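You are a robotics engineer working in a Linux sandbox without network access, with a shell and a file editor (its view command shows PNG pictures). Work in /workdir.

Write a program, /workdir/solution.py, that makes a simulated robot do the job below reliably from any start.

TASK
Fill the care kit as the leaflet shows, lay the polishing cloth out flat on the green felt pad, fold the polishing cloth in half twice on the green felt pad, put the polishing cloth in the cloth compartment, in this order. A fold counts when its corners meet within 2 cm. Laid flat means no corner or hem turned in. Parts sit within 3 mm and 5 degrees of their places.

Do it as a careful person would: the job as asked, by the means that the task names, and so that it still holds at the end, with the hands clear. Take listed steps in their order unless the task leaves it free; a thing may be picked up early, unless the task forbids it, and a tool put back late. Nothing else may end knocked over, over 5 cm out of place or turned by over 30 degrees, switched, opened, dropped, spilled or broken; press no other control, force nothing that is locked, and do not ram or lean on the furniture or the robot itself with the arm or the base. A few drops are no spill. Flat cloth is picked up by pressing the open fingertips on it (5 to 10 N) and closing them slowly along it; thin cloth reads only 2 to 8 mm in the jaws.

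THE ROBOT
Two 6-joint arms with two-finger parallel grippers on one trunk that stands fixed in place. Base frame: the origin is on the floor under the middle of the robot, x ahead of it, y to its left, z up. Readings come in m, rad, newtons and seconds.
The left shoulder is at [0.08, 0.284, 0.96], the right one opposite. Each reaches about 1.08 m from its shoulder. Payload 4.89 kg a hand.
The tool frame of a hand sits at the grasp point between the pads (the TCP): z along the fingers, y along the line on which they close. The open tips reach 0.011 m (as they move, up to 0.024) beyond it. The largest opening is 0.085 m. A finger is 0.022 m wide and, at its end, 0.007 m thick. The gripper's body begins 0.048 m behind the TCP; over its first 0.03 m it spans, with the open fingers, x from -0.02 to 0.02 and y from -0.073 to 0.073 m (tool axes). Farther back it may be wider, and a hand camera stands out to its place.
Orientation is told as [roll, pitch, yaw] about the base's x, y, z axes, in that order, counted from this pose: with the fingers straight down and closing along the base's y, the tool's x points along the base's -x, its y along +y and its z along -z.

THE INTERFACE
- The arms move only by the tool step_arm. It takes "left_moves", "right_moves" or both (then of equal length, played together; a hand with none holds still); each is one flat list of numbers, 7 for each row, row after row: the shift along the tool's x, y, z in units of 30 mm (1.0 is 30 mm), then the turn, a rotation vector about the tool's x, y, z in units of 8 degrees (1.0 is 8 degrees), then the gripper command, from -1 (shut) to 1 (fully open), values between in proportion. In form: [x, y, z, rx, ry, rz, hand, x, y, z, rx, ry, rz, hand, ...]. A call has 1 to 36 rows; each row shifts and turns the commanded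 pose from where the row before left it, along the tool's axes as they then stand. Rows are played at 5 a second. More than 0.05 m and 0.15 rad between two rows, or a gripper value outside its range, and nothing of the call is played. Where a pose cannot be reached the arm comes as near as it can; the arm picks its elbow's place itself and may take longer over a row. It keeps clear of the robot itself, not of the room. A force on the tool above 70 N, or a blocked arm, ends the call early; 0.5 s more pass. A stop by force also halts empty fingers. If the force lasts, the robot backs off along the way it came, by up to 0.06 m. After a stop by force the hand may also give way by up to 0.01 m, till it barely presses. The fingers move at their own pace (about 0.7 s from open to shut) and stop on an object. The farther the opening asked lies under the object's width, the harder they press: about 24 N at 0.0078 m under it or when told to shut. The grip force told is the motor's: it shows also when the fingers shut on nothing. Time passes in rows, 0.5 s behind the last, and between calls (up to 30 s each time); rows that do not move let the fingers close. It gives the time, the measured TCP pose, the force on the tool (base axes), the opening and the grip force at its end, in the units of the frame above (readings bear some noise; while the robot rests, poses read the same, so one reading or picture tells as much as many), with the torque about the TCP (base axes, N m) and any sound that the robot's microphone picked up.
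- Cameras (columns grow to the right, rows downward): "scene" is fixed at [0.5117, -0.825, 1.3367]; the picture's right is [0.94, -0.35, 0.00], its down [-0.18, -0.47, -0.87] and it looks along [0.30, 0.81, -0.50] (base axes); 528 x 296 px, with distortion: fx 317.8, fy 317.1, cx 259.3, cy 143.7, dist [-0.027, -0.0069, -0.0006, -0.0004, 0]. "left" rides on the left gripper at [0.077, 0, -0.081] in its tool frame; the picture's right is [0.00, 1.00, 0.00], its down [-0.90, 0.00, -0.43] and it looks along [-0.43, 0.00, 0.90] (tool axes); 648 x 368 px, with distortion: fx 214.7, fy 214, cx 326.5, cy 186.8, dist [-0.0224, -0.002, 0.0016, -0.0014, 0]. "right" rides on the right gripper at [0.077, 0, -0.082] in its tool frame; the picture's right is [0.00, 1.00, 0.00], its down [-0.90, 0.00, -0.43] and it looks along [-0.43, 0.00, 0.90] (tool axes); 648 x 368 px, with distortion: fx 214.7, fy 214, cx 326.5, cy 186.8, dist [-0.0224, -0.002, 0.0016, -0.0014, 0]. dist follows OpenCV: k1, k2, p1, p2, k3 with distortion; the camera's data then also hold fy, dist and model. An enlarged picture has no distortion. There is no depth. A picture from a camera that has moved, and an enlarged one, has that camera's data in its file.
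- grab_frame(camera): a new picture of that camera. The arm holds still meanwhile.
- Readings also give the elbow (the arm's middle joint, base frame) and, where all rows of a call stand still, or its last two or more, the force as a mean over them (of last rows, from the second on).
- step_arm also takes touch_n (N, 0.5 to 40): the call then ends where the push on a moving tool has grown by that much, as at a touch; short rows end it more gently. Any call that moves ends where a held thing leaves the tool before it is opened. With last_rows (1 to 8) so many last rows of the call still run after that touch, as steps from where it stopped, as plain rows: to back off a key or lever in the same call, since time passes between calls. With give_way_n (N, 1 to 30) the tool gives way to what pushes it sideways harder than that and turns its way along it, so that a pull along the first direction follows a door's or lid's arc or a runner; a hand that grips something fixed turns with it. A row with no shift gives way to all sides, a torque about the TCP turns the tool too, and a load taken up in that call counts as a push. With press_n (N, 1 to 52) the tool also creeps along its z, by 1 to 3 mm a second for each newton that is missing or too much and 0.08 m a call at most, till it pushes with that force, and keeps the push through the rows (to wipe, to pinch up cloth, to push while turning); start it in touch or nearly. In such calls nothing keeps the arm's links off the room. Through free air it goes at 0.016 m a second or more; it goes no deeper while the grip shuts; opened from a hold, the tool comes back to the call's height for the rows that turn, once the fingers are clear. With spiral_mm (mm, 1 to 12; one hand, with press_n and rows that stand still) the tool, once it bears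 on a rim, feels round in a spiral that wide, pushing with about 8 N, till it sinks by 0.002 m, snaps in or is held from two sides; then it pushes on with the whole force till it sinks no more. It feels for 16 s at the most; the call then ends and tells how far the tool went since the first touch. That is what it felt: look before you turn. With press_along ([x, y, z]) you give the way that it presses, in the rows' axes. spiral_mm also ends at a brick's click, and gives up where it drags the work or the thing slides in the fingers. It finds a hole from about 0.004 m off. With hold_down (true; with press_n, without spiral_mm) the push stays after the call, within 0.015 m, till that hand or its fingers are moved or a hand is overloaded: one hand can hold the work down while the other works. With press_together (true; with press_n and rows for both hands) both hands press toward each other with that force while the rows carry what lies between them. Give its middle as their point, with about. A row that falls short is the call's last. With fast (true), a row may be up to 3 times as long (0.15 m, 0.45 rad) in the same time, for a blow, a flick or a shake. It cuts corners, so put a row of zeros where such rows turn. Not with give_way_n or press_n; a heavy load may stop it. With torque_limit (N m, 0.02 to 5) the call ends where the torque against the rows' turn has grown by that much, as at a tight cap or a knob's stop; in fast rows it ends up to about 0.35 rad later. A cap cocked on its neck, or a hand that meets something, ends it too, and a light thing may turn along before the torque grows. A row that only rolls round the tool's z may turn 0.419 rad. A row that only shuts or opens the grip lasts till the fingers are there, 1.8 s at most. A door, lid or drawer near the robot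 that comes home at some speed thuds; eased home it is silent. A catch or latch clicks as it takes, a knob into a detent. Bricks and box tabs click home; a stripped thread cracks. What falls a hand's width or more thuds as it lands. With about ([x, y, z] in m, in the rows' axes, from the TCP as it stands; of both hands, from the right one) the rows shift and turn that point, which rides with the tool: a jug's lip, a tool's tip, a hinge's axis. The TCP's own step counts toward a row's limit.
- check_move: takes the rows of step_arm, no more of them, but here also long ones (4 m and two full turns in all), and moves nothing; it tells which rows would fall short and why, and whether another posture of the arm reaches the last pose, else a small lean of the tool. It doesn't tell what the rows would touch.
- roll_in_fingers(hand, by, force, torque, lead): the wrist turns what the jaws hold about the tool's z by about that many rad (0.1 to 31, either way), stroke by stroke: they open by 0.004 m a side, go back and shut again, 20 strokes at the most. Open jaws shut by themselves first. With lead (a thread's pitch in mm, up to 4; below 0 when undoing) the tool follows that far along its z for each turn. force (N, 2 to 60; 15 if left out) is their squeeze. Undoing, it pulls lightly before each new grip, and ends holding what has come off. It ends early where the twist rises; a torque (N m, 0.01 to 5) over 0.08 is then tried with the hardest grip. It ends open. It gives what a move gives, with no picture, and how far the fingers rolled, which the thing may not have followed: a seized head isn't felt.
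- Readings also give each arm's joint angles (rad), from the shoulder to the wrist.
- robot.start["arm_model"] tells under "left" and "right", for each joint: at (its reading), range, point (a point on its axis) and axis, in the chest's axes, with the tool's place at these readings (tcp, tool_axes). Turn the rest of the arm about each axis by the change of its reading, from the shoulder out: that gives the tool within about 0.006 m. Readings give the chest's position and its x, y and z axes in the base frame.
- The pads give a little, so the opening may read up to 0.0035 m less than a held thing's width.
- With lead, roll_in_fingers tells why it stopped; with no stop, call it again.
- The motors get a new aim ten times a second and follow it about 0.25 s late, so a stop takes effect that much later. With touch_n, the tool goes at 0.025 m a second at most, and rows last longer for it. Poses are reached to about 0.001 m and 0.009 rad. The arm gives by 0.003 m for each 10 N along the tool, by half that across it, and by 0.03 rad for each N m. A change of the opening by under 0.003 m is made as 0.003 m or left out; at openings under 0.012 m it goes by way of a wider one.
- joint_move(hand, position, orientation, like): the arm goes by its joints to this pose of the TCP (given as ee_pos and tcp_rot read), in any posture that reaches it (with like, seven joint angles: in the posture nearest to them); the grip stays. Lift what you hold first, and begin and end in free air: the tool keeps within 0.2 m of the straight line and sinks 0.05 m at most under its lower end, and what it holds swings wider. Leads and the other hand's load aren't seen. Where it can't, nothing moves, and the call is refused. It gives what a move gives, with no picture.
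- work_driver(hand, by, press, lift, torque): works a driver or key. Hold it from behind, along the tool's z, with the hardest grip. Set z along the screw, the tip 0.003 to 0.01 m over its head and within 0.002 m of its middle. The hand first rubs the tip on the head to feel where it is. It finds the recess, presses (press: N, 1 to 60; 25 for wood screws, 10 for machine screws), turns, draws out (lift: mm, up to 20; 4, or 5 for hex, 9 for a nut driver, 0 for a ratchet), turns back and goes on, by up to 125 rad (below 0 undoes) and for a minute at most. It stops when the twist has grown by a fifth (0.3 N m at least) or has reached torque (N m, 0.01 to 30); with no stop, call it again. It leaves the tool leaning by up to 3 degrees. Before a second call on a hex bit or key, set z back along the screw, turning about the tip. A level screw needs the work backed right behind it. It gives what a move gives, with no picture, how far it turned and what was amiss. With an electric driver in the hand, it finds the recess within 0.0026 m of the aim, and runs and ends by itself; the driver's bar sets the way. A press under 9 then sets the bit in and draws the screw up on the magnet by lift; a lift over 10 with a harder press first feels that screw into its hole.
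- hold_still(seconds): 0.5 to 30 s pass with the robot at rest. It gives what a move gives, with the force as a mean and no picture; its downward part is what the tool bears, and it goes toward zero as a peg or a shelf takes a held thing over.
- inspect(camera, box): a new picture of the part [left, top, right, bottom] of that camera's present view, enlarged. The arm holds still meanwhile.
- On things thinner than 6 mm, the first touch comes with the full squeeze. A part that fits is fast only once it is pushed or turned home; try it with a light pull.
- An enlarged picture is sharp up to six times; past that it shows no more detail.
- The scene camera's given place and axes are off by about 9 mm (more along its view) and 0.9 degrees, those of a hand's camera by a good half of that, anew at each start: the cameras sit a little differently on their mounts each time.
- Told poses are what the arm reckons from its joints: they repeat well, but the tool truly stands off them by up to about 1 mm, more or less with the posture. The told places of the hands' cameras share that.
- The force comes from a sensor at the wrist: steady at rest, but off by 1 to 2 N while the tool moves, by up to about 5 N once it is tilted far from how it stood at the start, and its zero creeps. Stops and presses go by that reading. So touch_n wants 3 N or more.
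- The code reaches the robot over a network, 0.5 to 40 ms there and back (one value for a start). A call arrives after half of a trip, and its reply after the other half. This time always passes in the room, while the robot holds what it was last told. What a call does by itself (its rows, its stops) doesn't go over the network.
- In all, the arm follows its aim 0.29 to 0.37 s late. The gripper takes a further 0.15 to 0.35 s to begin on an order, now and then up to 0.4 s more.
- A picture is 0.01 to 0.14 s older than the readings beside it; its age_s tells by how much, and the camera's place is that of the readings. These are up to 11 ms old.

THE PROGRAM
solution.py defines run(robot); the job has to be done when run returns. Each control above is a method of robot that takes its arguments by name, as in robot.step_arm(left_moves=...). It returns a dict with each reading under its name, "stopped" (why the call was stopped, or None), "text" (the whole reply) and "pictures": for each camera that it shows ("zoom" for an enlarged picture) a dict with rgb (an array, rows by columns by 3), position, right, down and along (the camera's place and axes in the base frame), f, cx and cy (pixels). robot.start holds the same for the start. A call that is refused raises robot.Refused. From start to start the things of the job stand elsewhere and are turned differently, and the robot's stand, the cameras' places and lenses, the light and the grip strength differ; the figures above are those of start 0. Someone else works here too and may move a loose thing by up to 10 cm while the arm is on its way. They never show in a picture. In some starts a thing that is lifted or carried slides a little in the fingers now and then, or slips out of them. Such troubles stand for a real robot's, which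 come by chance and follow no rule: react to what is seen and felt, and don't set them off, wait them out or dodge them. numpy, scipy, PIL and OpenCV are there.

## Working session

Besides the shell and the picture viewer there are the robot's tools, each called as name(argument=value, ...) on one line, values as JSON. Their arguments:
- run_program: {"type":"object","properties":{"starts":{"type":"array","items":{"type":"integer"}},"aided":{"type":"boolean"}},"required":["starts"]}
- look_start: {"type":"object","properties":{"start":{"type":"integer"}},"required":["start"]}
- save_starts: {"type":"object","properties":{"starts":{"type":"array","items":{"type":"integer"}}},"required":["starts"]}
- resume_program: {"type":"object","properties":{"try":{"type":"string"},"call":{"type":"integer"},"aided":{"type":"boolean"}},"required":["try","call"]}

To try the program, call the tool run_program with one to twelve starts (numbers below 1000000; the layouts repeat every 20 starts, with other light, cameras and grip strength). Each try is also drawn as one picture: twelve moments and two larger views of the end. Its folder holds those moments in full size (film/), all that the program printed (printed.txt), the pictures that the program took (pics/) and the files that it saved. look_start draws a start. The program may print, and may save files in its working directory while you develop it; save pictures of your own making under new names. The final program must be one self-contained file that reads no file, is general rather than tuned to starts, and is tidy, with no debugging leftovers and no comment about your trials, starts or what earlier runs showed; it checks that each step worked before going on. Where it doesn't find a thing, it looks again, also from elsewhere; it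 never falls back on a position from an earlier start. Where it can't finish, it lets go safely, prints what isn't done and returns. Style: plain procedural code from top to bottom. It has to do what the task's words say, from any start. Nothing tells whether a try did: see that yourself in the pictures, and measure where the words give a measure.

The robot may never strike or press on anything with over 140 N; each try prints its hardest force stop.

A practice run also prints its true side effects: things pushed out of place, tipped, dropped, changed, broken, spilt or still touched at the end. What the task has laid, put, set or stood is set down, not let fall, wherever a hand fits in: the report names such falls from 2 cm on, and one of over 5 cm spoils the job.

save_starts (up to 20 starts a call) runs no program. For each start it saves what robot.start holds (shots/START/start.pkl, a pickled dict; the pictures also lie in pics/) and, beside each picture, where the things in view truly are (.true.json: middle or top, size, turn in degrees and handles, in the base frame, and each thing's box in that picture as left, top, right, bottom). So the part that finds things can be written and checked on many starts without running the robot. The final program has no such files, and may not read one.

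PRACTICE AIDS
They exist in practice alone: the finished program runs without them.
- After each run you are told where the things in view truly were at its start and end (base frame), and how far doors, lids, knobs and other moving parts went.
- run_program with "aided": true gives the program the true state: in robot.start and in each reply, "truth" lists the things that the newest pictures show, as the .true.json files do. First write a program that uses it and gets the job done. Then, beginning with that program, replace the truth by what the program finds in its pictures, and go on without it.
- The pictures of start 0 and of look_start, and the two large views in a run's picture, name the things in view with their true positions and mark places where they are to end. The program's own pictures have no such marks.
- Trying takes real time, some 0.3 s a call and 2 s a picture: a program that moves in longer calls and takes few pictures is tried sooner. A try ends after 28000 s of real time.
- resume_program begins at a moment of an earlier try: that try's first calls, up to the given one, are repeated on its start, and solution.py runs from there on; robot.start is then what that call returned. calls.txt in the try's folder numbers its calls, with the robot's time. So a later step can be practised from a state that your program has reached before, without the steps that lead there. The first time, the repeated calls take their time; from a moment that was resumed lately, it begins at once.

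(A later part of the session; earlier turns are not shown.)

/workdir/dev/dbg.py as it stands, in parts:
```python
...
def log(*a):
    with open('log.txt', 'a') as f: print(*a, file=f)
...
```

run_program(starts=[491,492,493,494,495,496,497,498,499,500,501,502], aided=true)

```text
start 491: the program ran to its end; ended at 264 s after 123 calls; force stops 0; side effects: none; picture: runs/139_start491/film.png
truly, at the start (base frame, m): cork block middle [0.687, -0.068, 0.755], turned -80.0 degrees; wax tin middle [0.674, -0.245, 0.756], turned -44.0 degrees; wax brush middle [0.73, -0.421, 0.77], turned -133.0 degrees; oil bottle middle [0.691, -0.147, 0.786], turned -55.0 degrees; yellow wax stick middle [0.627, -0.153, 0.771], turned -46.0 degrees; red wax stick middle [0.636, -0.349, 0.771], turned -123.0 degrees; black wax stick middle [0.728, -0.326, 0.771], turned -25.0 degrees; polishing cloth middle [0.772, 0.597, 0.755], its own corners [[0.661, 0.58, 0.741], [0.707, 0.512, 0.748], [0.853, 0.634, 0.741], [0.731, 0.681, 0.741]], 33% lying open; green felt pad top [0.795, 0.215, 0.743], turned -90.0 degrees; cloth compartment top [0.862, -0.1, 0.746], turned -90.0 degrees; care kit tray middle [0.862, -0.17, 0.757], turned -90.0 degrees
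truly, at the end (base frame, m): cork block middle [0.687, -0.068, 0.755], turned -80.0 degrees; wax tin middle [0.674, -0.245, 0.756], turned -44.0 degrees; wax brush middle [0.73, -0.421, 0.77], turned -133.0 degrees; oil bottle middle [0.691, -0.147, 0.786], turned -55.0 degrees; yellow wax stick middle [0.627, -0.153, 0.771], turned -46.0 degrees; red wax stick middle [0.636, -0.349, 0.771], turned -123.0 degrees; black wax stick middle [0.728, -0.326, 0.771], turned -25.0 degrees; polishing cloth middle [0.868, -0.098, 0.749], its own corners [[0.793, -0.026, 0.75], [0.797, -0.037, 0.763], [0.806, -0.028, 0.747], [0.798, -0.031, 0.747]], 27% lying open; green felt pad top [0.795, 0.215, 0.743], turned -90.0 degrees; cloth compartment top [0.862, -0.1, 0.746], turned -90.0 degrees; care kit tray middle [0.862, -0.17, 0.757], turned -90.0 degrees
The job is done.
= strip True [0.27, 0.15] 0.98 (0.757, [[1, 5, 0], [-4, 3, 6], [-292, -6, -14], 'max', 8])
= packet True [0.147, 0.152] 0.97 (0.756, [[0, 4, 0], [2, 2, -3], [-5, -1, 4], 'max', 9])
= slid    = unpin 0.014 [[0, 4, 0], [3, 0, -3], [-4, 0, 4], 'max', 7]
= unpin 0.0029 [[0, 4, 0], [3, 0, -2], [-4, 0, 3], 'max', 7]
= unpin 0.0068 [[0, 4, 0], [3, 0, -3], [-4, 0, 4], 'max', 8]
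= end True [[-4, 11, -13], [-8, -3, 0], [7, 2, -10], 'max', 20]
264 642

start 492: the program ran to its end; ended at 263 s after 122 calls; force stops 0; side effects: none; picture: runs/139_start492/film.png
truly, at the start (base frame, m): cork block middle [0.693, -0.183, 0.755], turned -90.0 degrees; wax tin middle [0.608, -0.107, 0.756], turned 171.0 degrees; wax brush middle [0.687, -0.263, 0.77], turned -115.0 degrees; oil bottle middle [0.705, -0.106, 0.786], turned -70.0 degrees; yellow wax stick middle [0.617, -0.214, 0.771], turned -132.0 degrees; red wax stick middle [0.688, -0.432, 0.771], turned 63.0 degrees; black wax stick middle [0.63, -0.259, 0.771], turned 6.0 degrees; polishing cloth middle [0.754, 0.422, 0.755], its own corners [[0.666, 0.445, 0.741], [0.669, 0.365, 0.75], [0.848, 0.441, 0.741], [0.767, 0.53, 0.741]], 28% lying open; green felt pad top [0.795, 0.115, 0.743], turned -90.0 degrees; cloth compartment top [0.862, -0.2, 0.746], turned -90.0 degrees; care kit tray middle [0.862, -0.27, 0.757], turned -90.0 degrees
truly, at the end (base frame, m): cork block middle [0.693, -0.184, 0.755], turned -90.0 degrees; wax tin middle [0.608, -0.107, 0.756], turned 171.0 degrees; wax brush middle [0.687, -0.263, 0.77], turned -115.0 degrees; oil bottle middle [0.733, -0.12, 0.757], turned -160.0 degrees; yellow wax stick middle [0.617, -0.214, 0.771], turned -132.0 degrees; red wax stick middle [0.688, -0.432, 0.771], turned 63.0 degrees; black wax stick middle [0.63, -0.259, 0.771], turned 6.0 degrees; polishing cloth middle [0.866, -0.198, 0.75], its own corners [[0.81, -0.119, 0.749], [0.798, -0.127, 0.751], [0.805, -0.127, 0.747], [0.804, -0.125, 0.747]], 26% lying open; green felt pad top [0.795, 0.115, 0.743], turned -90.0 degrees;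 cloth compartment top [0.862, -0.2, 0.746], turned -90.0 degrees; care kit tray middle [0.862, -0.27, 0.757], turned -90.0 degrees
The job is done.
= strip True [0.271, 0.15] 0.983 (0.756, [[-2, 4, 0], [-4, 2, 8], [-294, -1, -12], 'max', 9])
= packet True [0.151, 0.15] 0.961 (0.754, [[-2, 3, 0], [5, 1, -1], [0, -1, 2], 'max', 5])
= slid    = unpin 0.012 [[-2, 3, 0], [9, -3, -1], [-2, 1, 2], 'max', 10]
= unpin 0.0031 [[-2, 3, 0], [9, -3, -2], [-2, 1, 2], 'max', 10]
= unpin 0.0031 [[-2, 3, 0], [9, -2, -1], [-2, 0, 2], 'max', 9]
= end True [[12, 8, -2], [-1, 2, 0], [0, -3, -3], 'max', 15]
262 684

start 493: the program ran to its end; ended at 257 s after 120 calls; force stops 0; side effects: none; picture: runs/139_start493/film.png
truly, at the start (base frame, m): cork block middle [0.644, -0.224, 0.755], turned -180.0 degrees; wax tin middle [0.677, -0.13, 0.756], turned -87.0 degrees; wax brush middle [0.691, -0.362, 0.77], turned -79.0 degrees; oil bottle middle [0.619, -0.343, 0.786], turned 49.0 degrees; yellow wax stick middle [0.722, -0.232, 0.771], turned -28.0 degrees; red wax stick middle [0.699, -0.518, 0.771], turned -107.0 degrees; black wax stick middle [0.669, -0.432, 0.771], turned -18.0 degrees; polishing cloth middle [0.833, 0.373, 0.757], its own corners [[0.734, 0.395, 0.741], [0.748, 0.313, 0.749], [0.925, 0.394, 0.743], [0.815, 0.469, 0.741]], 28% lying open; green felt pad top [0.795, 0.115, 0.743], turned -90.0 degrees; cloth compartment top [0.862, -0.2, 0.746], turned -90.0 degrees; care kit tray middle [0.862, -0.27, 0.757], turned -90.0 degrees
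truly, at the end (base frame, m): cork block middle [0.644, -0.224, 0.755], turned -180.0 degrees; wax tin middle [0.677, -0.13, 0.756], turned -87.0 degrees; wax brush middle [0.691, -0.362, 0.77], turned -79.0 degrees; oil bottle middle [0.619, -0.343, 0.786], turned 49.0 degrees; yellow wax stick middle [0.744, -0.234, 0.769], turned -36.0 degrees; red wax stick middle [0.699, -0.518, 0.771], turned -107.0 degrees; black wax stick middle [0.669, -0.432, 0.771], turned -18.0 degrees; polishing cloth middle [0.868, -0.2, 0.749], its own corners [[0.794, -0.13, 0.748], [0.797, -0.134, 0.75], [0.804, -0.132, 0.747], [0.796, -0.132, 0.747]], 26% lying open; green felt pad top [0.795, 0.115, 0.743], turned -90.0 degrees; cloth compartment top [0.862, -0.2, 0.746], turned -90.0 degrees; care kit tray middle [0.862, -0.27, 0.757], turned -90.0 degrees
The job is done.
= strip True [0.275, 0.151] 0.978 (0.757, [[0, 6, 0], [-3, 3, 5], [-292, -4, -12], 'max', 7])
= packet True [0.152, 0.151] 0.971 (0.755, [[0, 4, 0], [3, 2, -1], [2, 2, 4], 'max', 7])
= slid    = unpin 0.012 [[-1, 4, 0], [9, -2, 0], [-1, 4, 3], 'max', 10]
= unpin 0.0036 [[0, 4, 0], [8, -2, 0], [-1, 4, 3], 'max', 9]
= unpin 0.0028 [[0, 5, 0], [7, -3, -1], [-2, 4, 2], 'max', 10]
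= end True [[-3, 4, -2], [-8, 0, 0], [4, 0, -2], 'max', 10]
257 663

start 494: the program ran to its end; ended at 263 s after 120 calls; force stops 0; side effects: none; picture: runs/139_start494/film.png
truly, at the start (base frame, m): cork block middle [0.66, -0.125, 0.755], turned 68.0 degrees; wax tin middle [0.701, -0.293, 0.756], turned 47.0 degrees; wax brush middle [0.713, -0.377, 0.77], turned -84.0 degrees; oil bottle middle [0.769, -0.482, 0.786], turned -110.0 degrees; yellow wax stick middle [0.635, -0.289, 0.771], turned 92.0 degrees; red wax stick middle [0.773, -0.532, 0.771], turned 103.0 degrees; black wax stick middle [0.706, -0.501, 0.771], turned 132.0 degrees; polishing cloth middle [0.752, 0.403, 0.755], its own corners [[0.633, 0.423, 0.743], [0.657, 0.356, 0.751], [0.837, 0.411, 0.741], [0.787, 0.506, 0.745]], 30% lying open; green felt pad top [0.795, 0.115, 0.743], turned -90.0 degrees; cloth compartment top [0.862, -0.2, 0.746], turned -90.0 degrees; care kit tray middle [0.862, -0.27, 0.757], turned -90.0 degrees
truly, at the end (base frame, m): cork block middle [0.66, -0.125, 0.755], turned 68.0 degrees; wax tin middle [0.701, -0.293, 0.756], turned 47.0 degrees; wax brush middle [0.713, -0.377, 0.77], turned -84.0 degrees; oil bottle middle [0.769, -0.482, 0.786], turned -110.0 degrees; yellow wax stick middle [0.635, -0.289, 0.771], turned 92.0 degrees; red wax stick middle [0.773, -0.532, 0.771], turned 103.0 degrees; black wax stick middle [0.706, -0.501, 0.771], turned 132.0 degrees; polishing cloth middle [0.867, -0.199, 0.749], its own corners [[0.788, -0.134, 0.749], [0.79, -0.137, 0.75], [0.802, -0.129, 0.747], [0.792, -0.139, 0.747]], 26% lying open; green felt pad top [0.795, 0.115, 0.743], turned -90.0 degrees; cloth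 compartment top [0.862, -0.2, 0.746], turned -90.0 degrees; care kit tray middle [0.862, -0.27, 0.757], turned -90.0 degrees
The job is done.
= strip True [0.273, 0.151] 0.978 (0.752, [[0, 4, 0], [-4, -4, 7], [-291, -3, -12], 'max', 9])
= packet True [0.148, 0.15] 0.971 (0.755, [[0, 4, 0], [2, -4, -1], [1, 0, 2], 'max', 5])
= slid    = unpin 0.011 [[0, 4, 0], [5, -6, -1], [0, 0, 2], 'max', 8]
= unpin 0.0031 [[0, 4, 0], [5, -6, -1], [0, 0, 2], 'max', 8]
= unpin 0.0031 [[0, 3, 0], [4, -5, -1], [0, 0, 2], 'max', 6]
= end True [[-2, 3, -1], [-10, -10, 0], [8, 2, -2], 'max', 15]
263 679

start 495: the program ran to its end; ended at 324 s after 158 calls; force stops 0; side effects: none; picture: runs/139_start495/film.png
truly, at the start (base frame, m): cork block middle [0.685, -0.12, 0.755], turned -87.0 degrees; wax tin middle [0.633, -0.262, 0.756], turned -30.0 degrees; wax brush middle [0.681, -0.558, 0.77], turned 113.0 degrees; oil bottle middle [0.696, -0.446, 0.786], turned 168.0 degrees; yellow wax stick middle [0.628, -0.41, 0.771], turned -110.0 degrees; red wax stick middle [0.714, -0.305, 0.771], turned 64.0 degrees; black wax stick middle [0.717, -0.364, 0.771], turned -68.0 degrees; polishing cloth middle [0.865, 0.424, 0.757], its own corners [[0.784, 0.492, 0.742], [0.759, 0.416, 0.75], [0.956, 0.38, 0.741], [0.958, 0.495, 0.741]], 29% lying open; green felt pad top [0.795, 0.115, 0.743], turned -90.0 degrees; cloth compartment top [0.862, -0.2, 0.746], turned -90.0 degrees; care kit tray middle [0.862, -0.27, 0.757], turned -90.0 degrees
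truly, at the end (base frame, m): cork block middle [0.685, -0.12, 0.755], turned -87.0 degrees; wax tin middle [0.633, -0.262, 0.756], turned -30.0 degrees; wax brush middle [0.681, -0.558, 0.77], turned 113.0 degrees; oil bottle middle [0.696, -0.446, 0.786], turned 168.0 degrees; yellow wax stick middle [0.628, -0.41, 0.771], turned -110.0 degrees; red wax stick middle [0.714, -0.305, 0.771], turned 64.0 degrees; black wax stick middle [0.717, -0.364, 0.771], turned -68.0 degrees; polishing cloth middle [0.659, 0.065, 0.755], its own corners [[0.672, 0.166, 0.745], [0.67, 0.162, 0.744], [0.662, 0.103, 0.746], [0.664, 0.14, 0.747]], 19% lying open; green felt pad top [0.795, 0.115, 0.743], turned -90.0 degrees; cloth compartment top [0.862, -0.2, 0.746], turned -90.0 degrees; care kit tray middle [0.862, -0.27, 0.757], turned -90.0 degrees
Stopped: the cloth does not lie within its compartment. Not done: put the cloth in its compartment.
= strip True [0.272, 0.15] 0.985 (0.757, [[2, 4, 0], [-1, 8, 7], [-294, -7, -12], 'max', 11])
= packet True [0.152, 0.15] 0.959 (0.757, [[0, 4, 1], [2, 5, -1], [-2, -2, 2], 'max', 8])
= slid    = unpin 0.011 [[1, 4, 1], [8, -2, -1], [-4, 1, 2], 'max', 9]
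= unpin 0.0029 [[1, 4, 1], [8, -2, -1], [-4, 1, 2], 'max', 9]
= unpin 0.008 [[1, 4, 1], [7, -1, -1], [-4, 2, 2], 'max', 9]
= slid    = unpin 0.023 [[0, 4, 1], [23, -9, -1], [-16, 0, 2], 'max', 28]
= unpin 0.0019 [[1, 4, 1], [23, -8, 0], [-16, -1, 2], 'max', 28]
= unpin 0.0008 [[1, 4, 1], [25, -12, 0], [-24, -6, 2], 'max', 37]
! #151 t=305.2 stow_cloth/lay_in_compartment r   w=0.0 stopped in row 16 (right hand): the held thing left the tool; t
= end False [[2, 4, 1], [2, 37, 1], [-8, -42, 2], 'max', 64]
324 718

start 496: the program ran to its end; ended at 324 s after 160 calls; force stops 0; side effects: none; picture: runs/139_start496/film.png
truly, at the start (base frame, m): cork block middle [0.695, -0.229, 0.755], turned -97.0 degrees; wax tin middle [0.709, -0.096, 0.756], turned -87.0 degrees; wax brush middle [0.7, -0.333, 0.77], turned 81.0 degrees; oil bottle middle [0.651, -0.428, 0.786], turned 133.0 degrees; yellow wax stick middle [0.61, -0.147, 0.771], turned -110.0 degrees; red wax stick middle [0.636, -0.312, 0.771], turned 164.0 degrees; black wax stick middle [0.688, -0.171, 0.771], turned 1.0 degrees; polishing cloth middle [0.785, 0.488, 0.756], its own corners [[0.712, 0.532, 0.748], [0.69, 0.456, 0.749], [0.881, 0.455, 0.741], [0.826, 0.576, 0.744]], 31% lying open; green felt pad top [0.795, 0.115, 0.743], turned -90.0 degrees; cloth compartment top [0.862, -0.2, 0.746], turned -90.0 degrees
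truly, at the end (base frame, m): cork block middle [0.695, -0.229, 0.755], turned -97.0 degrees; wax tin middle [0.709, -0.096, 0.756], turned -87.0 degrees; wax brush middle [0.7, -0.333, 0.77], turned 81.0 degrees; oil bottle middle [0.651, -0.428, 0.786], turned 133.0 degrees; yellow wax stick middle [0.61, -0.147, 0.771], turned -110.0 degrees; red wax stick middle [0.636, -0.312, 0.771], turned 164.0 degrees; black wax stick middle [0.688, -0.171, 0.771], turned 1.0 degrees; polishing cloth middle [0.873, -0.203, 0.754], its own corners [[0.84, -0.121, 0.747], [0.768, -0.239, 0.773], [0.875, -0.122, 0.747], [0.848, -0.128, 0.747]], 25% lying open; green felt pad top [0.795, 0.115, 0.743], turned -90.0 degrees; cloth compartment top [0.862, -0.2, 0.746], turned -90.0 degrees; care kit tray middle [0.862, -0.27, 0.757], turned -90.0 degrees
Stopped: the cloth does not lie within its compartment. Not done: put the cloth in its compartment.
= strip True [0.27, 0.151] 0.971 (0.755, [[-2, 5, 4], [-4, -1, 5], [-290, -5, -20], 'max', 7])
= packet True [0.15, 0.15] 0.966 (0.754, [[-1, 5, 1], [2, -1, -2], [0, 0, 4], 'max', 7])
= slid    = unpin 0.013 [[-1, 4, 0], [5, -4, 0], [-2, 1, 3], 'max', 8]
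= unpin 0.0032 [[-1, 5, 0], [5, -3, 0], [-2, 1, 3], 'max', 8]
= unpin 0.0128 [[-1, 4, 0], [5, -4, 0], [-2, 1, 3], 'max', 8]
= slid    = unpin 0.024 [[-14, 7, 0], [16, -5, 0], [-16, 3, 3], 'max', 32]
= unpin 0.0027 [[-13, 7, 0], [16, -6, 0], [-16, 2, 3], 'max', 32]
= unpin 0.0027 [[-26, 12, 0], [14, -7, 0], [-23, 6, 3], 'max', 46]
= end False [[72, 118, -26], [-27, -6, 0], [58, 55, -13], 'max', 161]
324 782

start 497: the program ran to its end; ended at 260 s after 121 calls; force stops 0; side effects: none; picture: runs/139_start497/film.png
truly, at the start (base frame, m): cork block middle [0.655, -0.197, 0.755], turned -14.0 degrees; wax tin middle [0.714, -0.103, 0.756], turned -92.0 degrees; wax brush middle [0.707, -0.319, 0.77], turned -62.0 degrees; oil bottle middle [0.804, -0.503, 0.786], turned -67.0 degrees; yellow wax stick middle [0.721, -0.475, 0.771], turned 27.0 degrees; red wax stick middle [0.723, -0.231, 0.771], turned 25.0 degrees; black wax stick middle [0.733, -0.437, 0.771], turned 5.0 degrees; polishing cloth middle [0.811, 0.411, 0.756], its own corners [[0.724, 0.419, 0.741], [0.728, 0.344, 0.75], [0.901, 0.428, 0.741], [0.826, 0.523, 0.741]], 31% lying open; green felt pad top [0.795, 0.115, 0.743], turned -90.0 degrees; cloth compartment top [0.862, -0.2, 0.746], turned -90.0 degrees; care kit tray middle [0.862, -0.27, 0.757], turned -90.0 degrees
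truly, at the end (base frame, m): cork block middle [0.655, -0.197, 0.755], turned -14.0 degrees; wax tin middle [0.714, -0.103, 0.756], turned -92.0 degrees; wax brush middle [0.707, -0.319, 0.77], turned -62.0 degrees; oil bottle middle [0.804, -0.503, 0.786], turned -67.0 degrees; yellow wax stick middle [0.721, -0.475, 0.771], turned 27.0 degrees; red wax stick middle [0.722, -0.277, 0.749], turned -149.0 degrees; black wax stick middle [0.733, -0.437, 0.771], turned 5.0 degrees; polishing cloth middle [0.869, -0.198, 0.749], its own corners [[0.796, -0.128, 0.747], [0.799, -0.132, 0.75], [0.807, -0.127, 0.747], [0.799, -0.129, 0.747]], 26% lying open; green felt pad top [0.795, 0.115, 0.743], turned -90.0 degrees; cloth compartment top [0.862, -0.2, 0.746], turned -90.0 degrees; care kit tray middle [0.862, -0.27, 0.757], turned -90.0 degrees
The job is done.
= strip True [0.274, 0.151] 0.976 (0.756, [[0, 4, 7], [-4, 4, 8], [-293, -8, -14], 'max', 10])
= packet True [0.151, 0.15] 0.971 (0.755, [[0, 3, 1], [2, 2, -1], [1, 2, 2], 'max', 5])
= slid    = unpin 0.01 [[0, 3, 0], [4, 1, -1], [0, 1, 2], 'max', 4]
= unpin 0.004 [[0, 3, 0], [4, 1, -1], [0, 2, 2], 'max', 5]
= unpin 0.0027 [[-1, 3, 0], [4, 1, -1], [0, 1, 2], 'max', 5]
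= end True [[-3, 4, -3], [-8, -2, 0], [6, 2, -2], 'max', 11]
260 662

start 498: the program ran to its end; ended at 260 s after 121 calls; force stops 0; side effects: none; picture: runs/139_start498/film.png
truly, at the start (base frame, m): cork block middle [0.702, -0.262, 0.755], turned -163.0 degrees; wax tin middle [0.687, -0.129, 0.756], turned 29.0 degrees; wax brush middle [0.638, -0.414, 0.77], turned -61.0 degrees; oil bottle middle [0.71, -0.354, 0.786], turned -90.0 degrees; yellow wax stick middle [0.76, -0.484, 0.771], turned -54.0 degrees; red wax stick middle [0.637, -0.269, 0.771], turned 52.0 degrees; black wax stick middle [0.757, -0.537, 0.771], turned 143.0 degrees; polishing cloth middle [0.854, 0.445, 0.755], its own corners [[0.746, 0.435, 0.741], [0.779, 0.367, 0.75], [0.933, 0.49, 0.741], [0.857, 0.543, 0.741]], 28% lying open; green felt pad top [0.795, 0.115, 0.743], turned -90.0 degrees; cloth compartment top [0.862, -0.2, 0.746], turned -90.0 degrees; care kit tray middle [0.862, -0.27, 0.757], turned -90.0 degrees
truly, at the end (base frame, m): cork block middle [0.702, -0.262, 0.755], turned -163.0 degrees; wax tin middle [0.687, -0.129, 0.756], turned 29.0 degrees; wax brush middle [0.638, -0.414, 0.77], turned -61.0 degrees; oil bottle middle [0.71, -0.354, 0.786], turned -90.0 degrees; yellow wax stick middle [0.76, -0.484, 0.771], turned -54.0 degrees; red wax stick middle [0.637, -0.269, 0.771], turned 52.0 degrees; black wax stick middle [0.757, -0.537, 0.771], turned 143.0 degrees; polishing cloth middle [0.868, -0.2, 0.75], its own corners [[0.791, -0.131, 0.747], [0.792, -0.136, 0.748], [0.803, -0.131, 0.747], [0.795, -0.14, 0.747]], 26% lying open; green felt pad top [0.795, 0.115, 0.743], turned -90.0 degrees; cloth compartment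 top [0.862, -0.2, 0.746], turned -90.0 degrees; care kit tray middle [0.862, -0.27, 0.757], turned -90.0 degrees
The job is done.
= strip True [0.273, 0.151] 0.981 (0.755, [[1, 4, 1], [-2, 3, 6], [-292, -2, -12], 'max', 7])
= packet True [0.147, 0.152] 0.961 (0.755, [[0, 4, 1], [0, 2, -1], [-4, -1, 2], 'max', 6])
= slid    = unpin 0.011 [[1, 4, 1], [4, -2, -1], [-4, 2, 2], 'max', 8]
= unpin 0.0041 [[1, 4, 1], [4, -3, -1], [-2, 2, 2], 'max', 8]
= unpin 0.0032 [[1, 4, 1], [3, -2, -1], [-3, 2, 2], 'max', 7]
= end True [[-1, 5, -1], [-8, -9, 0], [8, -2, 0], 'max', 12]
260 665

start 499: the program ran to its end; ended at 257 s after 124 calls; force stops 0; side effects: none; picture: runs/139_start499/film.png
truly, at the start (base frame, m): cork block middle [0.748, -0.152, 0.755], turned -114.0 degrees; wax tin middle [0.676, -0.061, 0.756], turned -94.0 degrees; wax brush middle [0.672, -0.253, 0.77], turned 28.0 degrees; oil bottle middle [0.756, -0.291, 0.786], turned 53.0 degrees; yellow wax stick middle [0.814, -0.483, 0.771], turned 130.0 degrees; red wax stick middle [0.735, -0.043, 0.771], turned 24.0 degrees; black wax stick middle [0.811, -0.436, 0.771], turned -11.0 degrees; polishing cloth middle [0.932, 0.45, 0.757], its own corners [[0.825, 0.445, 0.742], [0.858, 0.377, 0.748], [1.022, 0.483, 0.741], [0.915, 0.553, 0.741]], 28% lying open; green felt pad top [0.845, 0.165, 0.743], turned -90.0 degrees; cloth compartment top [0.912, -0.15, 0.746], turned -90.0 degrees; care kit tray middle [0.912, -0.22, 0.757], turned -90.0 degrees
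truly, at the end (base frame, m): cork block middle [0.748, -0.152, 0.755], turned -114.0 degrees; wax tin middle [0.676, -0.061, 0.756], turned -94.0 degrees; wax brush middle [0.672, -0.253, 0.77], turned 28.0 degrees; oil bottle middle [0.756, -0.291, 0.786], turned 53.0 degrees; yellow wax stick middle [0.814, -0.483, 0.771], turned 130.0 degrees; red wax stick middle [0.735, -0.043, 0.771], turned 24.0 degrees; black wax stick middle [0.811, -0.436, 0.771], turned -11.0 degrees; polishing cloth middle [0.915, -0.151, 0.75], its own corners [[0.839, -0.086, 0.747], [0.84, -0.081, 0.753], [0.855, -0.08, 0.747], [0.841, -0.093, 0.747]], 25% lying open; green felt pad top [0.845, 0.165, 0.743], turned -90.0 degrees; cloth compartment top [0.912, -0.15, 0.746], turned -90.0 degrees; care kit tray middle [0.912, -0.22, 0.757], turned -90.0 degrees
The job is done.
= strip True [0.272, 0.151] 0.972 (0.755, [[-4, 5, 1], [-5, 1, 4], [-292, -5, -16], 'max', 6])
= packet True [0.147, 0.151] 0.963 (0.761, [[-5, 3, 1], [3, 1, -1], [-6, 0, 3], 'max', 11])
= slid    = unpin 0.011 [[-4, 3, 0], [4, -2, 0], [-2, 0, 3], 'max', 7]
= unpin 0.0031 [[-4, 3, 0], [4, -1, 0], [-2, 1, 3], 'max', 7]
= unpin 0.0028 [[-4, 3, 0], [4, 0, 0], [-2, 0, 3], 'max', 7]
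= end True [[-1, -5, -6], [-14, -13, 0], [8, -3, -3], 'max', 19]
257 639

start 500: the program ran to its end; ended at 265 s after 121 calls; force stops 0; side effects: none; picture: runs/139_start500/film.png
truly, at the start (base frame, m): cork block middle [0.742, -0.123, 0.755], turned 178.0 degrees; wax tin middle [0.687, -0.008, 0.756], turned -85.0 degrees; wax brush middle [0.757, -0.22, 0.77], turned -63.0 degrees; oil bottle middle [0.757, -0.307, 0.786], turned -105.0 degrees; yellow wax stick middle [0.7, -0.277, 0.771], turned -88.0 degrees; red wax stick middle [0.686, -0.15, 0.771], turned 168.0 degrees; black wax stick middle [0.776, -0.425, 0.771], turned 149.0 degrees; polishing cloth middle [0.948, 0.533, 0.757], its own corners [[0.846, 0.575, 0.741], [0.845, 0.498, 0.75], [1.034, 0.529, 0.741], [0.968, 0.628, 0.742]], 30% lying open; green felt pad top [0.845, 0.215, 0.743], turned -90.0 degrees; cloth compartment top [0.912, -0.1, 0.746], turned -90.0 degrees
truly, at the end (base frame, m): cork block middle [0.742, -0.123, 0.755], turned 178.0 degrees; wax tin middle [0.687, -0.008, 0.756], turned -85.0 degrees; wax brush middle [0.757, -0.22, 0.77], turned -63.0 degrees; oil bottle middle [0.757, -0.307, 0.786], turned -105.0 degrees; yellow wax stick middle [0.7, -0.277, 0.771], turned -88.0 degrees; red wax stick middle [0.686, -0.15, 0.771], turned 168.0 degrees; black wax stick middle [0.776, -0.425, 0.771], turned 149.0 degrees; polishing cloth middle [0.917, -0.103, 0.749], its own corners [[0.837, -0.038, 0.748], [0.836, -0.043, 0.75], [0.852, -0.035, 0.747], [0.843, -0.044, 0.747]], 26% lying open; green felt pad top [0.845, 0.215, 0.743], turned -90.0 degrees; cloth compartment top [0.912, -0.1, 0.746], turned -90.0 degrees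; care kit tray middle [0.912, -0.17, 0.757], turned -90.0 degrees
The job is done.
= strip True [0.274, 0.15] 0.986 (0.754, [[-1, 3, 0], [-5, -3, 7], [-294, -5, -10], 'max', 9])
= packet True [0.152, 0.15] 0.962 (0.754, [[-1, 2, 0], [3, -4, -1], [1, 0, 2], 'max', 5])
= slid    = unpin 0.012 [[-2, 3, 0], [7, -6, -1], [-2, 0, 2], 'max', 9]
= unpin 0.0035 [[-2, 2, 0], [7, -7, -1], [-2, 0, 2], 'max', 10]
= unpin 0.0029 [[-2, 2, 0], [8, -6, -1], [-2, 0, 2], 'max', 10]
= end True [[1, 5, -2], [-9, -9, 0], [11, 1, -2], 'max', 18]
265 687

start 501: the program ran to its end; ended at 263 s after 126 calls; force stops 0; side effects: none; picture: runs/139_start501/film.png
truly, at the start (base frame, m): cork block middle [0.743, -0.076, 0.755], turned -88.0 degrees; wax tin middle [0.747, -0.001, 0.756], turned 93.0 degrees; wax brush middle [0.668, -0.162, 0.77], turned -174.0 degrees; oil bottle middle [0.734, -0.317, 0.786], turned 154.0 degrees; yellow wax stick middle [0.839, -0.391, 0.771], turned 150.0 degrees; red wax stick middle [0.675, -0.275, 0.771], turned -86.0 degrees; black wax stick middle [0.673, -0.094, 0.771], turned -63.0 degrees; polishing cloth middle [0.89, 0.503, 0.758], its own corners [[0.814, 0.563, 0.756], [0.79, 0.495, 0.749], [0.984, 0.458, 0.741], [0.955, 0.592, 0.741]], 27% lying open; green felt pad top [0.845, 0.215, 0.743], turned -90.0 degrees; cloth compartment top [0.912, -0.1, 0.746], turned -90.0 degrees
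truly, at the end (base frame, m): cork block middle [0.743, -0.076, 0.755], turned -88.0 degrees; wax tin middle [0.747, -0.001, 0.756], turned 93.0 degrees; wax brush middle [0.668, -0.162, 0.77], turned -174.0 degrees; oil bottle middle [0.734, -0.317, 0.786], turned 154.0 degrees; yellow wax stick middle [0.839, -0.391, 0.771], turned 150.0 degrees; red wax stick middle [0.675, -0.275, 0.771], turned -86.0 degrees; black wax stick middle [0.673, -0.094, 0.771], turned -63.0 degrees; polishing cloth middle [0.93, -0.098, 0.749], its own corners [[0.86, -0.024, 0.747], [0.853, -0.032, 0.747], [0.873, -0.025, 0.747], [0.864, -0.029, 0.747]], 27% lying open; green felt pad top [0.845, 0.215, 0.743], turned -90.0 degrees; cloth compartment top [0.912, -0.1, 0.746], turned -90.0 degrees; care kit tray middle [0.912, -0.17, 0.757], turned -90.0 degrees
The job is done.
= strip True [0.27, 0.151] 0.977 (0.753, [[-3, 6, 5], [-4, -1, 4], [-292, 0, -16], 'max', 8])
= packet True [0.147, 0.151] 0.966 (0.757, [[-2, 4, 1], [4, -2, 0], [-5, 1, 2], 'max', 9])
= slid    = unpin 0.013 [[-1, 5, 1], [5, -3, 0], [-3, 2, 2], 'max', 9]
= unpin 0.0032 [[-1, 5, 1], [5, -3, 0], [-3, 2, 2], 'max', 9]
= unpin 0.0064 [[-1, 5, 1], [5, -3, 0], [-4, 2, 2], 'max', 10]
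= end True [[7, 8, 0], [-9, -4, 0], [12, 1, 0], 'max', 21]
263 688

start 502: the program ran to its end; ended at 262 s after 122 calls; force stops 0; side effects: none; picture: runs/139_start502/film.png
truly, at the start (base frame, m): cork block middle [0.752, -0.131, 0.755], turned -90.0 degrees; wax tin middle [0.757, -0.05, 0.756], turned -58.0 degrees; wax brush middle [0.75, -0.31, 0.77], turned 153.0 degrees; oil bottle middle [0.671, -0.068, 0.786], turned -131.0 degrees; yellow wax stick middle [0.691, -0.425, 0.771], turned 44.0 degrees; red wax stick middle [0.731, -0.386, 0.771], turned -48.0 degrees; black wax stick middle [0.677, -0.156, 0.771], turned 173.0 degrees; polishing cloth middle [0.911, 0.526, 0.759], its own corners [[0.82, 0.546, 0.746], [0.835, 0.468, 0.756], [0.999, 0.542, 0.741], [0.944, 0.636, 0.741]], 26% lying open; green felt pad top [0.845, 0.165, 0.743], turned -90.0 degrees; cloth compartment top [0.912, -0.15, 0.746], turned -90.0 degrees; care kit tray middle [0.912, -0.22, 0.757], turned -90.0 degrees
truly, at the end (base frame, m): cork block middle [0.752, -0.131, 0.755], turned -90.0 degrees; wax tin middle [0.757, -0.05, 0.756], turned -58.0 degrees; wax brush middle [0.75, -0.31, 0.77], turned 153.0 degrees; oil bottle middle [0.671, -0.068, 0.786], turned -131.0 degrees; yellow wax stick middle [0.691, -0.425, 0.771], turned 44.0 degrees; red wax stick middle [0.731, -0.386, 0.771], turned -48.0 degrees; black wax stick middle [0.677, -0.156, 0.771], turned 173.0 degrees; polishing cloth middle [0.919, -0.148, 0.749], its own corners [[0.846, -0.076, 0.747], [0.846, -0.086, 0.75], [0.857, -0.073, 0.747], [0.848, -0.079, 0.747]], 27% lying open; green felt pad top [0.845, 0.165, 0.743], turned -90.0 degrees; cloth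 compartment top [0.912, -0.15, 0.746], turned -90.0 degrees; care kit tray middle [0.912, -0.22, 0.757], turned -90.0 degrees
The job is done.
= strip True [0.271, 0.15] 0.984 (0.756, [[-1, 4, 0], [-3, 2, 8], [-294, -5, -10], 'max', 9])
= packet True [0.148, 0.151] 0.965 (0.756, [[-1, 3, 0], [3, 1, -1], [-3, 1, 2], 'max', 6])
= slid    = unpin 0.01 [[-1, 4, 0], [4, -2, -1], [-4, 3, 2], 'max', 9]
= unpin 0.0032 [[-1, 4, 0], [5, -2, -1], [-3, 3, 2], 'max', 9]
= unpin 0.0035 [[-1, 3, 0], [4, -3, -1], [-4, 3, 2], 'max', 9]
= end True [[0, 10, -3], [-9, -6, 0], [6, 5, -2], 'max', 17]
262 649
```

```bash
cd /workdir; cat src/*.py > solution.py; for d in runs/134_start448 runs/134_start449 runs/137_start479 runs/137_start481 runs/137_start487; do echo $d; grep -h "= unpin\|= pinch\|= crease\|= slid\|= end" $d/log.txt | cut -c1-120; done; grep -n "def clamped" -A22 src/10_motion.py src/50_spread.py | cut -d- -f2- | head -40; grep -h "grasp_crease" runs/139_start496/log.txt | cut -c1-170 | head -30
```

```text
runs/134_start448
   = pinch True [0.0021, 0.0021]
   = slid    = unpin 0.012 [[1, 1, 1], [4, -3, 0], [-4, 2, 2], 'max', 8]
   = unpin 0.0024 [[1, 1, 1], [3, -4, 0], [-4, 2, 2], 'max', 7]
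   = unpin 0.0036 [[1, 1, 1], [3, -4, 0], [-4, 2, 2], 'max', 7]
   = crease 0.022 0.0036
   = end True [[-3, 3, -4], [-8, -7, 0], [6, -1, -3], 'max', 12]
runs/134_start449
   = pinch True [0.002, 0.002]
   = slid    = unpin 0.01 [[-1, 5, 0], [4, -2, 0], [-2, 4, 3], 'max', 9]
   = unpin 0.0024 [[-1, 6, 0], [3, -1, 0], [-1, 4, 3], 'max', 8]
   = unpin 0.0028 [[-1, 6, 0], [4, -1, 0], [-2, 4, 3], 'max', 9]
   = crease 0.022 0.0028
   = end True [[2, 7, -3], [-9, -9, 0], [8, 2, -2], 'max', 17]
runs/137_start479
   = pinch True [0.002, 0.002]
   = slid    = unpin 0.013 [[0, 1, 1], [3, -3, -1], [-2, -3, 2], 'max', 5]
   = unpin 0.0023 [[0, 2, 1], [4, -4, -1], [-2, -3, 2], 'max', 6]
   = unpin 0.004 [[0, 1, 1], [4, -4, -1], [-2, -2, 2], 'max', 6]
   = crease 0.022 0.004
   = end True [[-3, 4, -7], [-11, -9, 0], [10, 4, -4], 'max', 19]
runs/137_start481
   = pinch True [0.0019, 0.0019]
   = slid    = unpin 0.011 [[-2, 8, 0], [15, -1, -1], [0, -2, 2], 'max', 15]
   = unpin 0.0019 [[-2, 8, 0], [11, -1, -1], [2, -2, 2], 'max', 11]
   = unpin 0.0032 [[-2, 8, 0], [10, -2, -1], [1, -3, 2], 'max', 11]
   = crease 0.022 0.0032
   = end True [[-1, 7, -3], [-14, -5, 0], [2, -4, -2], 'max', 15]
runs/137_start487
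   = pinch True [0.0021, 0.0021]
   = slid    = unpin 0.006 [[3, 4, 1], [5, 0, -2], [-1, -3, 2], 'max', 7]
   = slid    = unpin 0.015 [[2, 4, 1], [6, 0, -1], [-2, -2, 2], 'max', 7]
   = unpin 0.0023 [[3, 5, 1], [9, -2, -1], [-4, -2, 2], 'max', 11]
   = unpin 0.0039 [[2, 5, 1], [9, -4, -2], [-8, -2, 2], 'max', 14]
   = crease 0.022 0.0039
   = end False [[9, 8, -1], [-45, -6, 0], [34, -6, 0], 'max', 61]
src/50_spread.py:60:def clamped(hands, thickest):
61-    """Whether the jaws have shut on cloth no thicker than this. Where a stiff fold blocks them, they shut anew."""
62-    for _ in range(3):
63-        blocked = [hand for hand in hands if opening(hand) >= thickest]
64-        if blocked:
65-            set_grip(blocked, max(opening(hand) for hand in blocked) + 0.006)
66-            set_grip(blocked, 0)
67-    return all(0.0007 < opening(hand) < thickest for hand in hands)
68-
69-
70-def grasp_tip(heap):
71-    """Take the raised corner of the heap by its faces, with the left hand."""
72-    outward, pitch = heading(np.radians(-139)), np.radians(38)
73-    near = farthest(heap, outward) - 0.04 * outward
74-    close = cloth_points(look_down("left", near, 0.14, 0.2), near, 0.12, S["table"] + 0.009)
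75-    if not len(close):
76-        return False
77-    tip = farthest(close, outward)
78-    yaw = bearing(heap.mean(0) - tip) + 0.1
79-    spot = at_height(tip, S["table"] + 0.011 * np.sin(pitch) + 0.002) + 0.011 * heading(yaw)
80-    q = pose(spot, yaw, pitch * heading(yaw)[:2])
81-    back = shifted(q, -0.04 * heading(yaw) + 0.005 * UP)
82-    move("left", shifted(back, 0.06 * UP), back, width=0.028)
#97 t=207.7 take_packet/grasp_crease r q=[0.581, 0.11, 0.7398, -1.5733, 1.196, -0.0043] F=[-1.7, 0.7, -0.9] w=0.048  
#98 t=211.4 grasp_crease/pin_packet l q=[0.6237, 0.1139, 0.761, -1.576, 0.005, -0.002] F=[-0.8, -0.4, 0.7] w=0.0  
#99 t=213.2 grasp_crease/pin_packet l q=[0.6394, 0.116, 0.7465, -1.569, -0.0, 0.002] F=[-1.0, 0.1, 1.5] w=0.0  
#100 t=214.3 grasp_crease/pin_packet l q=[0.6392, 0.116, 0.7462, -1.569, -0.0, 0.002] F=[-1.1, 0.2, 2.9] w=0.0  
#101 t=215.2 take_packet/grasp_crease r q=[0.5965, 0.1106, 0.7392, -1.5767, 1.204, -0.002] F=[-1.9, 0.7, -1.2] w=0.048  
#102 t=217.5 grasp_crease/work_jaws r q=[0.5894, 0.1097, 0.7427, -1.569, 1.201, 0.0022] F=[1.9, 0.8, 0.3] w=0.0032  
#103 t=219.0 grasp_crease/unpin_packet l q=[0.6792, 0.1759, 0.8449, -1.569, 0.0, 0.0] F=[-0.7, -1.1, 0.1] w=0.0  
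#105 t=220.5 take_packet/grasp_crease r q=[0.5732, 0.1105, 0.7426, -1.576, 1.199, -0.0062] F=[-0.9, 0.9, -1.0] w=0.0032  
#106 t=222.4 grasp_crease/work_jaws r q=[0.5814, 0.1089, 0.739, -1.5683, 1.198, 0.0017] F=[-1.7, 0.8, -1.0] w=0.0488  
#107 t=223.9 grasp_crease/pin_packet l q=[0.6233, 0.1144, 0.7602, -1.569, -0.0, 0.004] F=[-0.1, -0.8, 0.0] w=0.0  
#108 t=225.8 grasp_crease/pin_packet l q=[0.6399, 0.1155, 0.7464, -1.578, 0.005, -0.005] F=[-1.5, 0.1, 0.8] w=0.0  
#109 t=226.9 grasp_crease/pin_packet l q=[0.6398, 0.1154, 0.746, -1.578, 0.005, -0.005] F=[-2.2, 0.3, 4.1] w=0.0  
#110 t=227.8 take_packet/grasp_crease r q=[0.5966, 0.111, 0.7393, -1.5676, 1.197, 0.0012] F=[-1.7, 0.5, -1.3] w=0.0488  
#111 t=230.1 grasp_crease/work_jaws r q=[0.59, 0.1099, 0.7425, -1.5724, 1.204, 0.0045] F=[3.1, 0.8, -0.9] w=0.0128  
#118 t=242.4 grasp_crease/unpin_packet l q=[0.6792, 0.1756, 0.8438, -1.578, 0.0049, -0.007] F=[-1.3, -0.4, -0.1] w=0.0  
#120 t=244.5 take_packet/grasp_crease r q=[0.5536, 0.1097, 0.8281, -1.5681, 0.805, -0.0001] F=[-1.0, 0.6, -1.1] w=0.048  
#135 t=274.1 take_packet/grasp_crease r q=[0.5697, 0.1114, 0.7405, -1.5757, 1.196, -0.0008] F=[-1.7, 0.6, -0.9] w=0.048  
#136 t=277.8 grasp_crease/pin_packet l q=[0.6233, 0.115, 0.7608, -1.568, 0.002, -0.002] F=[-0.7, -0.7, 0.7] w=0.0  
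#137 t=279.7 grasp_crease/pin_packet l q=[0.6392, 0.1167, 0.7468, -1.576, -0.0, -0.002] F=[-0.2, -0.9, 0.7] w=0.0  
#138 t=280.8 grasp_crease/pin_packet l q=[0.6392, 0.1163, 0.7462, -1.576, 0.002, -0.002] F=[-1.8, -0.9, 4.3] w=0.0  
#139 t=281.6 take_packet/grasp_crease r q=[0.585, 0.1115, 0.7392, -1.5706, 1.203, -0.0024] F=[-2.0, 0.8, -1.1] w=0.048  
#140 t=283.9 grasp_crease/work_jaws r q=[0.578, 0.1109, 0.7428, -1.5764, 1.202, -0.0003] F=[-0.2, 0.9, 0.8] w=0.0032  
#141 t=285.5 grasp_crease/unpin_packet l q=[0.6793, 0.1758, 0.8441, -1.576, -0.002, 0.0] F=[-0.9, -0.9, -0.1] w=0.0  
#143 t=287.0 take_packet/grasp_crease r q=[0.5618, 0.1109, 0.7423, -1.5683, 1.199, -0.0021] F=[-1.1, 0.6, -1.6] w=0.0027  
#144 t=288.9 grasp_crease/work_jaws r q=[0.571, 0.1112, 0.7395, -1.5683, 1.199, -0.0021] F=[-1.7, 0.8, -1.1] w=0.048  
#145 t=290.4 grasp_crease/pin_packet l q=[0.6236, 0.1159, 0.7604, -1.565, 0.0, -0.002] F=[-1.0, -0.7, 0.0] w=0.0  
#146 t=292.3 grasp_crease/pin_packet l q=[0.639, 0.1156, 0.7469, -1.574, -0.002, -0.002] F=[-0.7, -0.7, 0.4] w=0.0  
#147 t=293.4 grasp_crease/pin_packet l q=[0.6389, 0.1155, 0.7464, -1.576, -0.0, -0.002] F=[-1.8, -0.6, 4.1] w=0.0  
#148 t=294.3 take_packet/grasp_crease r q=[0.5851, 0.1108, 0.7396, -1.5772, 1.201, 0.0039] F=[-1.7, 0.9, -1.0] w=0.048  
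#149 t=296.6 grasp_crease/work_jaws r q=[0.5788, 0.1108, 0.7429, -1.5696, 1.204, -0.0012] F=[2.1, 1.2, 0.9] w=0.0027  
```

```bash
cd /workdir && python3 - <<'E'
import glob,re
for d in sorted(glob.glob('runs/13[4678]_start*')):
    L=open(d+'/log.txt').read().split('\n')
    p=[l for l in L if l.startswith('   = pinch True')]
    w=[l for l in L if 'grasp_crease' in l and ' w=' in l]
    c=[l for l in L if l.startswith('   = crease')]
    s=[l for l in L if l.startswith('   = slid')]
    e=[l for l in L if l.startswith('   = end') or 'x laid' in l]
    if c: print(d[5:],p[-1][15:],[x.split()[2] for x in s],[x.split()[2][:6]+' '+x.split()[3] for x in c],re.findall(r"'max', (\d+)",e[0]))
E
grep -n "def cloth_points" -A32 src/30_find.py src/20_vision.py | cut -d- -f2- | cut -c1-140
```

```text
134_start443  [0.0021, 0.0021] ['='] ['0.007 0.0036'] ['12']
134_start444  [0.0019, 0.0019] ['='] ['0.007 0.0032'] ['12']
134_start445  [0.0021, 0.0021] ['='] ['0.007 0.0027'] ['11']
134_start446  [0.0021, 0.0021] ['='] ['0.007 0.0028'] ['12']
134_start447  [0.002, 0.002] ['='] ['0.007 0.0029'] ['14']
134_start448  [0.0021, 0.0021] ['='] ['0.022 0.0036'] ['12']
134_start449  [0.002, 0.002] ['='] ['0.022 0.0028'] ['17']
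134_start450  [0.002, 0.002] ['='] ['0.007 0.0036'] ['11']
134_start451  [0.0019, 0.0019] ['='] ['0.007 0.0029'] ['13']
134_start452  [0.0021, 0.0021] ['='] ['0.007 0.0032'] ['17']
134_start453  [0.0021, 0.0021] ['='] ['0.007 0.0032'] ['10']
134_start454  [0.002, 0.002] ['='] ['0.0060 0.0029'] ['12']
136_start467  [0.002, 0.002] ['0.011'] ['0.007 0.0029'] ['16']
136_start468  [0.0019, 0.0019] ['0.012'] ['0.007 0.0031'] ['13']
136_start469  [0.002, 0.002] ['0.007', '0.016'] ['0.0069 0.0036'] ['18']
136_start470  [0.0019, 0.0019] ['0.009'] ['0.0060 0.0032'] ['14']
136_start471  [0.0022, 0.0022] ['0.012'] ['0.007 0.0032'] ['17']
136_start472  [0.0022, 0.0022] ['0.008', '0.013'] ['0.007 0.004'] ['17']
136_start473  [0.002, 0.002] ['0.011'] ['0.007 0.0036'] ['11']
136_start474  [0.002, 0.002] ['0.013'] ['0.007 0.0033'] ['14']
136_start475  [0.002, 0.002] ['0.008', '0.016'] ['0.0069 0.0032'] ['13']
136_start476  [0.002, 0.002] ['0.012'] ['0.007 0.0036'] ['14']
136_start477  [0.0019, 0.0019] ['0.012'] ['0.007 0.0044'] ['13']
136_start478  [0.002, 0.002] ['0.01'] ['0.007 0.0027'] ['14']
137_start479  [0.002, 0.002] ['='] ['0.022 0.004'] ['19']
137_start480  [0.0021, 0.0021] ['='] ['0.007 0.0028'] ['20']
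137_start481  [0.0019, 0.0019] ['='] ['0.022 0.0032'] ['15']
137_start482  [0.0021, 0.0021] ['='] ['0.007 0.0028'] ['19']
137_start483  [0.002, 0.002] ['='] ['0.007 0.0031'] ['18']
137_start484  [0.002, 0.002] ['='] ['0.0060 0.0036'] ['14']
137_start485  [0.002, 0.002] ['='] ['0.007 0.0033'] ['12']
137_start486  [0.0019, 0.0024] ['='] ['0.007 0.0041'] ['18']
137_start487  [0.0021, 0.0021] ['=', '='] ['0.022 0.0039'] ['61']
137_start488  [0.0022, 0.0022] ['='] ['0.007 0.004'] ['14']
137_start489  [0.002, 0.002] ['='] ['0.007 0.0036'] ['15']
137_start490  [0.002, 0.002] ['='] ['0.007 0.0032'] ['21']
138_start479  [0.002, 0.002] ['0.012'] ['0.007 0.0026'] ['18']
138_start480  [0.0021, 0.0021] ['0.013'] ['0.007 0.0028'] ['19']
138_start481  [0.0019, 0.0019] ['0.013'] ['0.007 0.0029'] ['15']
138_start482  [0.0021, 0.0021] ['0.009'] ['0.0060 0.0028'] ['15']
138_start483  [0.002, 0.002] ['0.009'] ['0.0060 0.0031'] ['9']
138_start484  [0.002, 0.002] ['0.01'] ['0.007 0.0028'] ['10']
138_start486  [0.0019, 0.0019] ['0.012'] ['0.007 0.0041'] ['12']
138_start487  [0.0021, 0.0021] ['0.008', '0.014'] ['0.007 0.0028'] ['16']
138_start488  [0.0022, 0.0022] ['0.011'] ['0.007 0.0036'] ['14']
138_start489  [0.002, 0.002] ['0.012'] ['0.007 0.0036'] ['16']
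138_start490  [0.002, 0.002] ['0.011'] ['0.007 0.0032'] ['17']
```

```bash
cd /workdir && python3 - <<'E'
import glob,re
for d in sorted(glob.glob('runs/1[0-3]*_start*')):
    try: L=open(d+'/log.txt').read().split('\n')
    except Exception: continue
    c=[l for l in L if l.startswith('   = crease')]
    e=[l for l in L if l.startswith('   = end')]
    if c and e and any(float(x.split()[-1])>0.0045 for x in c): print(d[5:],[x[12:] for x in c],e[-1][9:])
E
grep -h "set_grip" runs/139_start496/log.txt runs/139_start495/log.txt runs/139_start491/log.txt| cut -c1-140 | tail -16
```

```text
115_start339 ['True 0.0047'] True [[9, 12, -3], [-42, -14, 0], [36, 7, -2], 'max', 64]
124_start413 ['0.006999999999999999 0.0058'] True [[-2, 1, -3], [-14, 4, 0], [-12, -8, -2], 'max', 21]
139_start491 ['0.022 0.0068'] True [[-4, 11, -13], [-8, -3, 0], [7, 2, -10], 'max', 20]
139_start495 ['0 0.048', '0.022 0.0008'] False [[2, 4, 1], [2, 37, 1], [-8, -42, 2], 'max', 64]
139_start496 ['0 0.048', '0.022 0.0027'] False [[72, 118, -26], [-27, -6, 0], [58, 55, -13], 'max', 161]
139_start501 ['0.022 0.0064'] True [[7, 8, 0], [-9, -4, 0], [12, 1, 0], 'max', 21]
#116 t=239.4 clamped/set_grip r q=[0.5909, 0.1099, 0.7428, -1.5724, 1.204, 0.0045] F=[-1.8, 0.7, -1.3] w=0.0188  
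#117 t=240.9 clamped/set_grip r q=[0.591, 0.1099, 0.7429, -1.5724, 1.204, 0.0045] F=[-1.0, 0.9, -1.1] w=0.0128  
#25 t=37.9 grasp_tip/set_grip l q=[0.7715, 0.4193, 0.748, 0.2057, 0.6477, 0.1369] F=[-0.8, -1.6, 2.6] w=0.0016  
#35 t=80.1 lay_corner_down/set_grip l q=[0.9346, -0.0205, 0.8293, -2.1575, 0.3291, -0.0469] F=[-0.1, -0.5, 0.5] w=0.0  
#63 t=137.1 let_go/set_grip l q=[0.8418, 0.0595, 0.7547, 0.0399, 0.056, 0.0002] F=[-0.1, 0.0, -0.1] w=0.0301  
#63 t=137.1 let_go/set_grip r q=[0.5891, 0.0528, 0.754, 0.0298, 0.1001, -0.001] F=[1.0, -0.4, -0.4] w=0.0301  
#110 t=232.1 clamped/set_grip r q=[0.5878, 0.1118, 0.7425, -1.5738, 1.196, 0.0054] F=[2.6, -1.3, 0.5] w=0.0152  
#111 t=233.6 clamped/set_grip r q=[0.5884, 0.1114, 0.7424, -1.5724, 1.196, 0.0045] F=[2.6, -1.1, 0.7] w=0.0088  
#112 t=235.9 clamped/set_grip r q=[0.588, 0.1113, 0.7426, -1.5724, 1.196, 0.0045] F=[2.1, -1.1, 0.9] w=0.0144  
#113 t=237.4 clamped/set_grip r q=[0.588, 0.1113, 0.7426, -1.5724, 1.196, 0.0045] F=[2.5, -1.1, 0.7] w=0.0083  
#114 t=238.8 clamped/set_grip r q=[0.5879, 0.1113, 0.7427, -1.5724, 1.196, 0.0045] F=[2.0, -1.2, 0.8] w=0.0144  
#115 t=240.5 clamped/set_grip r q=[0.5887, 0.1111, 0.7428, -1.5704, 1.196, 0.0069] F=[2.4, -1.3, 0.5] w=0.008  
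#25 t=39.4 grasp_tip/set_grip l q=[0.7117, 0.5258, 0.7481, 0.9513, 0.3873, 0.5357] F=[-0.4, 0.4, 1.5] w=0.0014  
#36 t=82.8 lay_corner_down/set_grip l q=[0.9325, 0.0758, 0.8291, -2.1593, 0.1667, 0.0346] F=[-0.1, 0.1, 0.3] w=0.0  
#66 t=144.2 let_go/set_grip l q=[0.8382, 0.0687, 0.7541, 0.024, -0.0031, 0.0049] F=[0.0, 0.6, 0.2] w=0.0299  
#66 t=144.2 let_go/set_grip r q=[0.5875, 0.0632, 0.7543, 0.0255, 0.0982, -0.0085] F=[0.9, 0.6, -0.6] w=0.0299  
```

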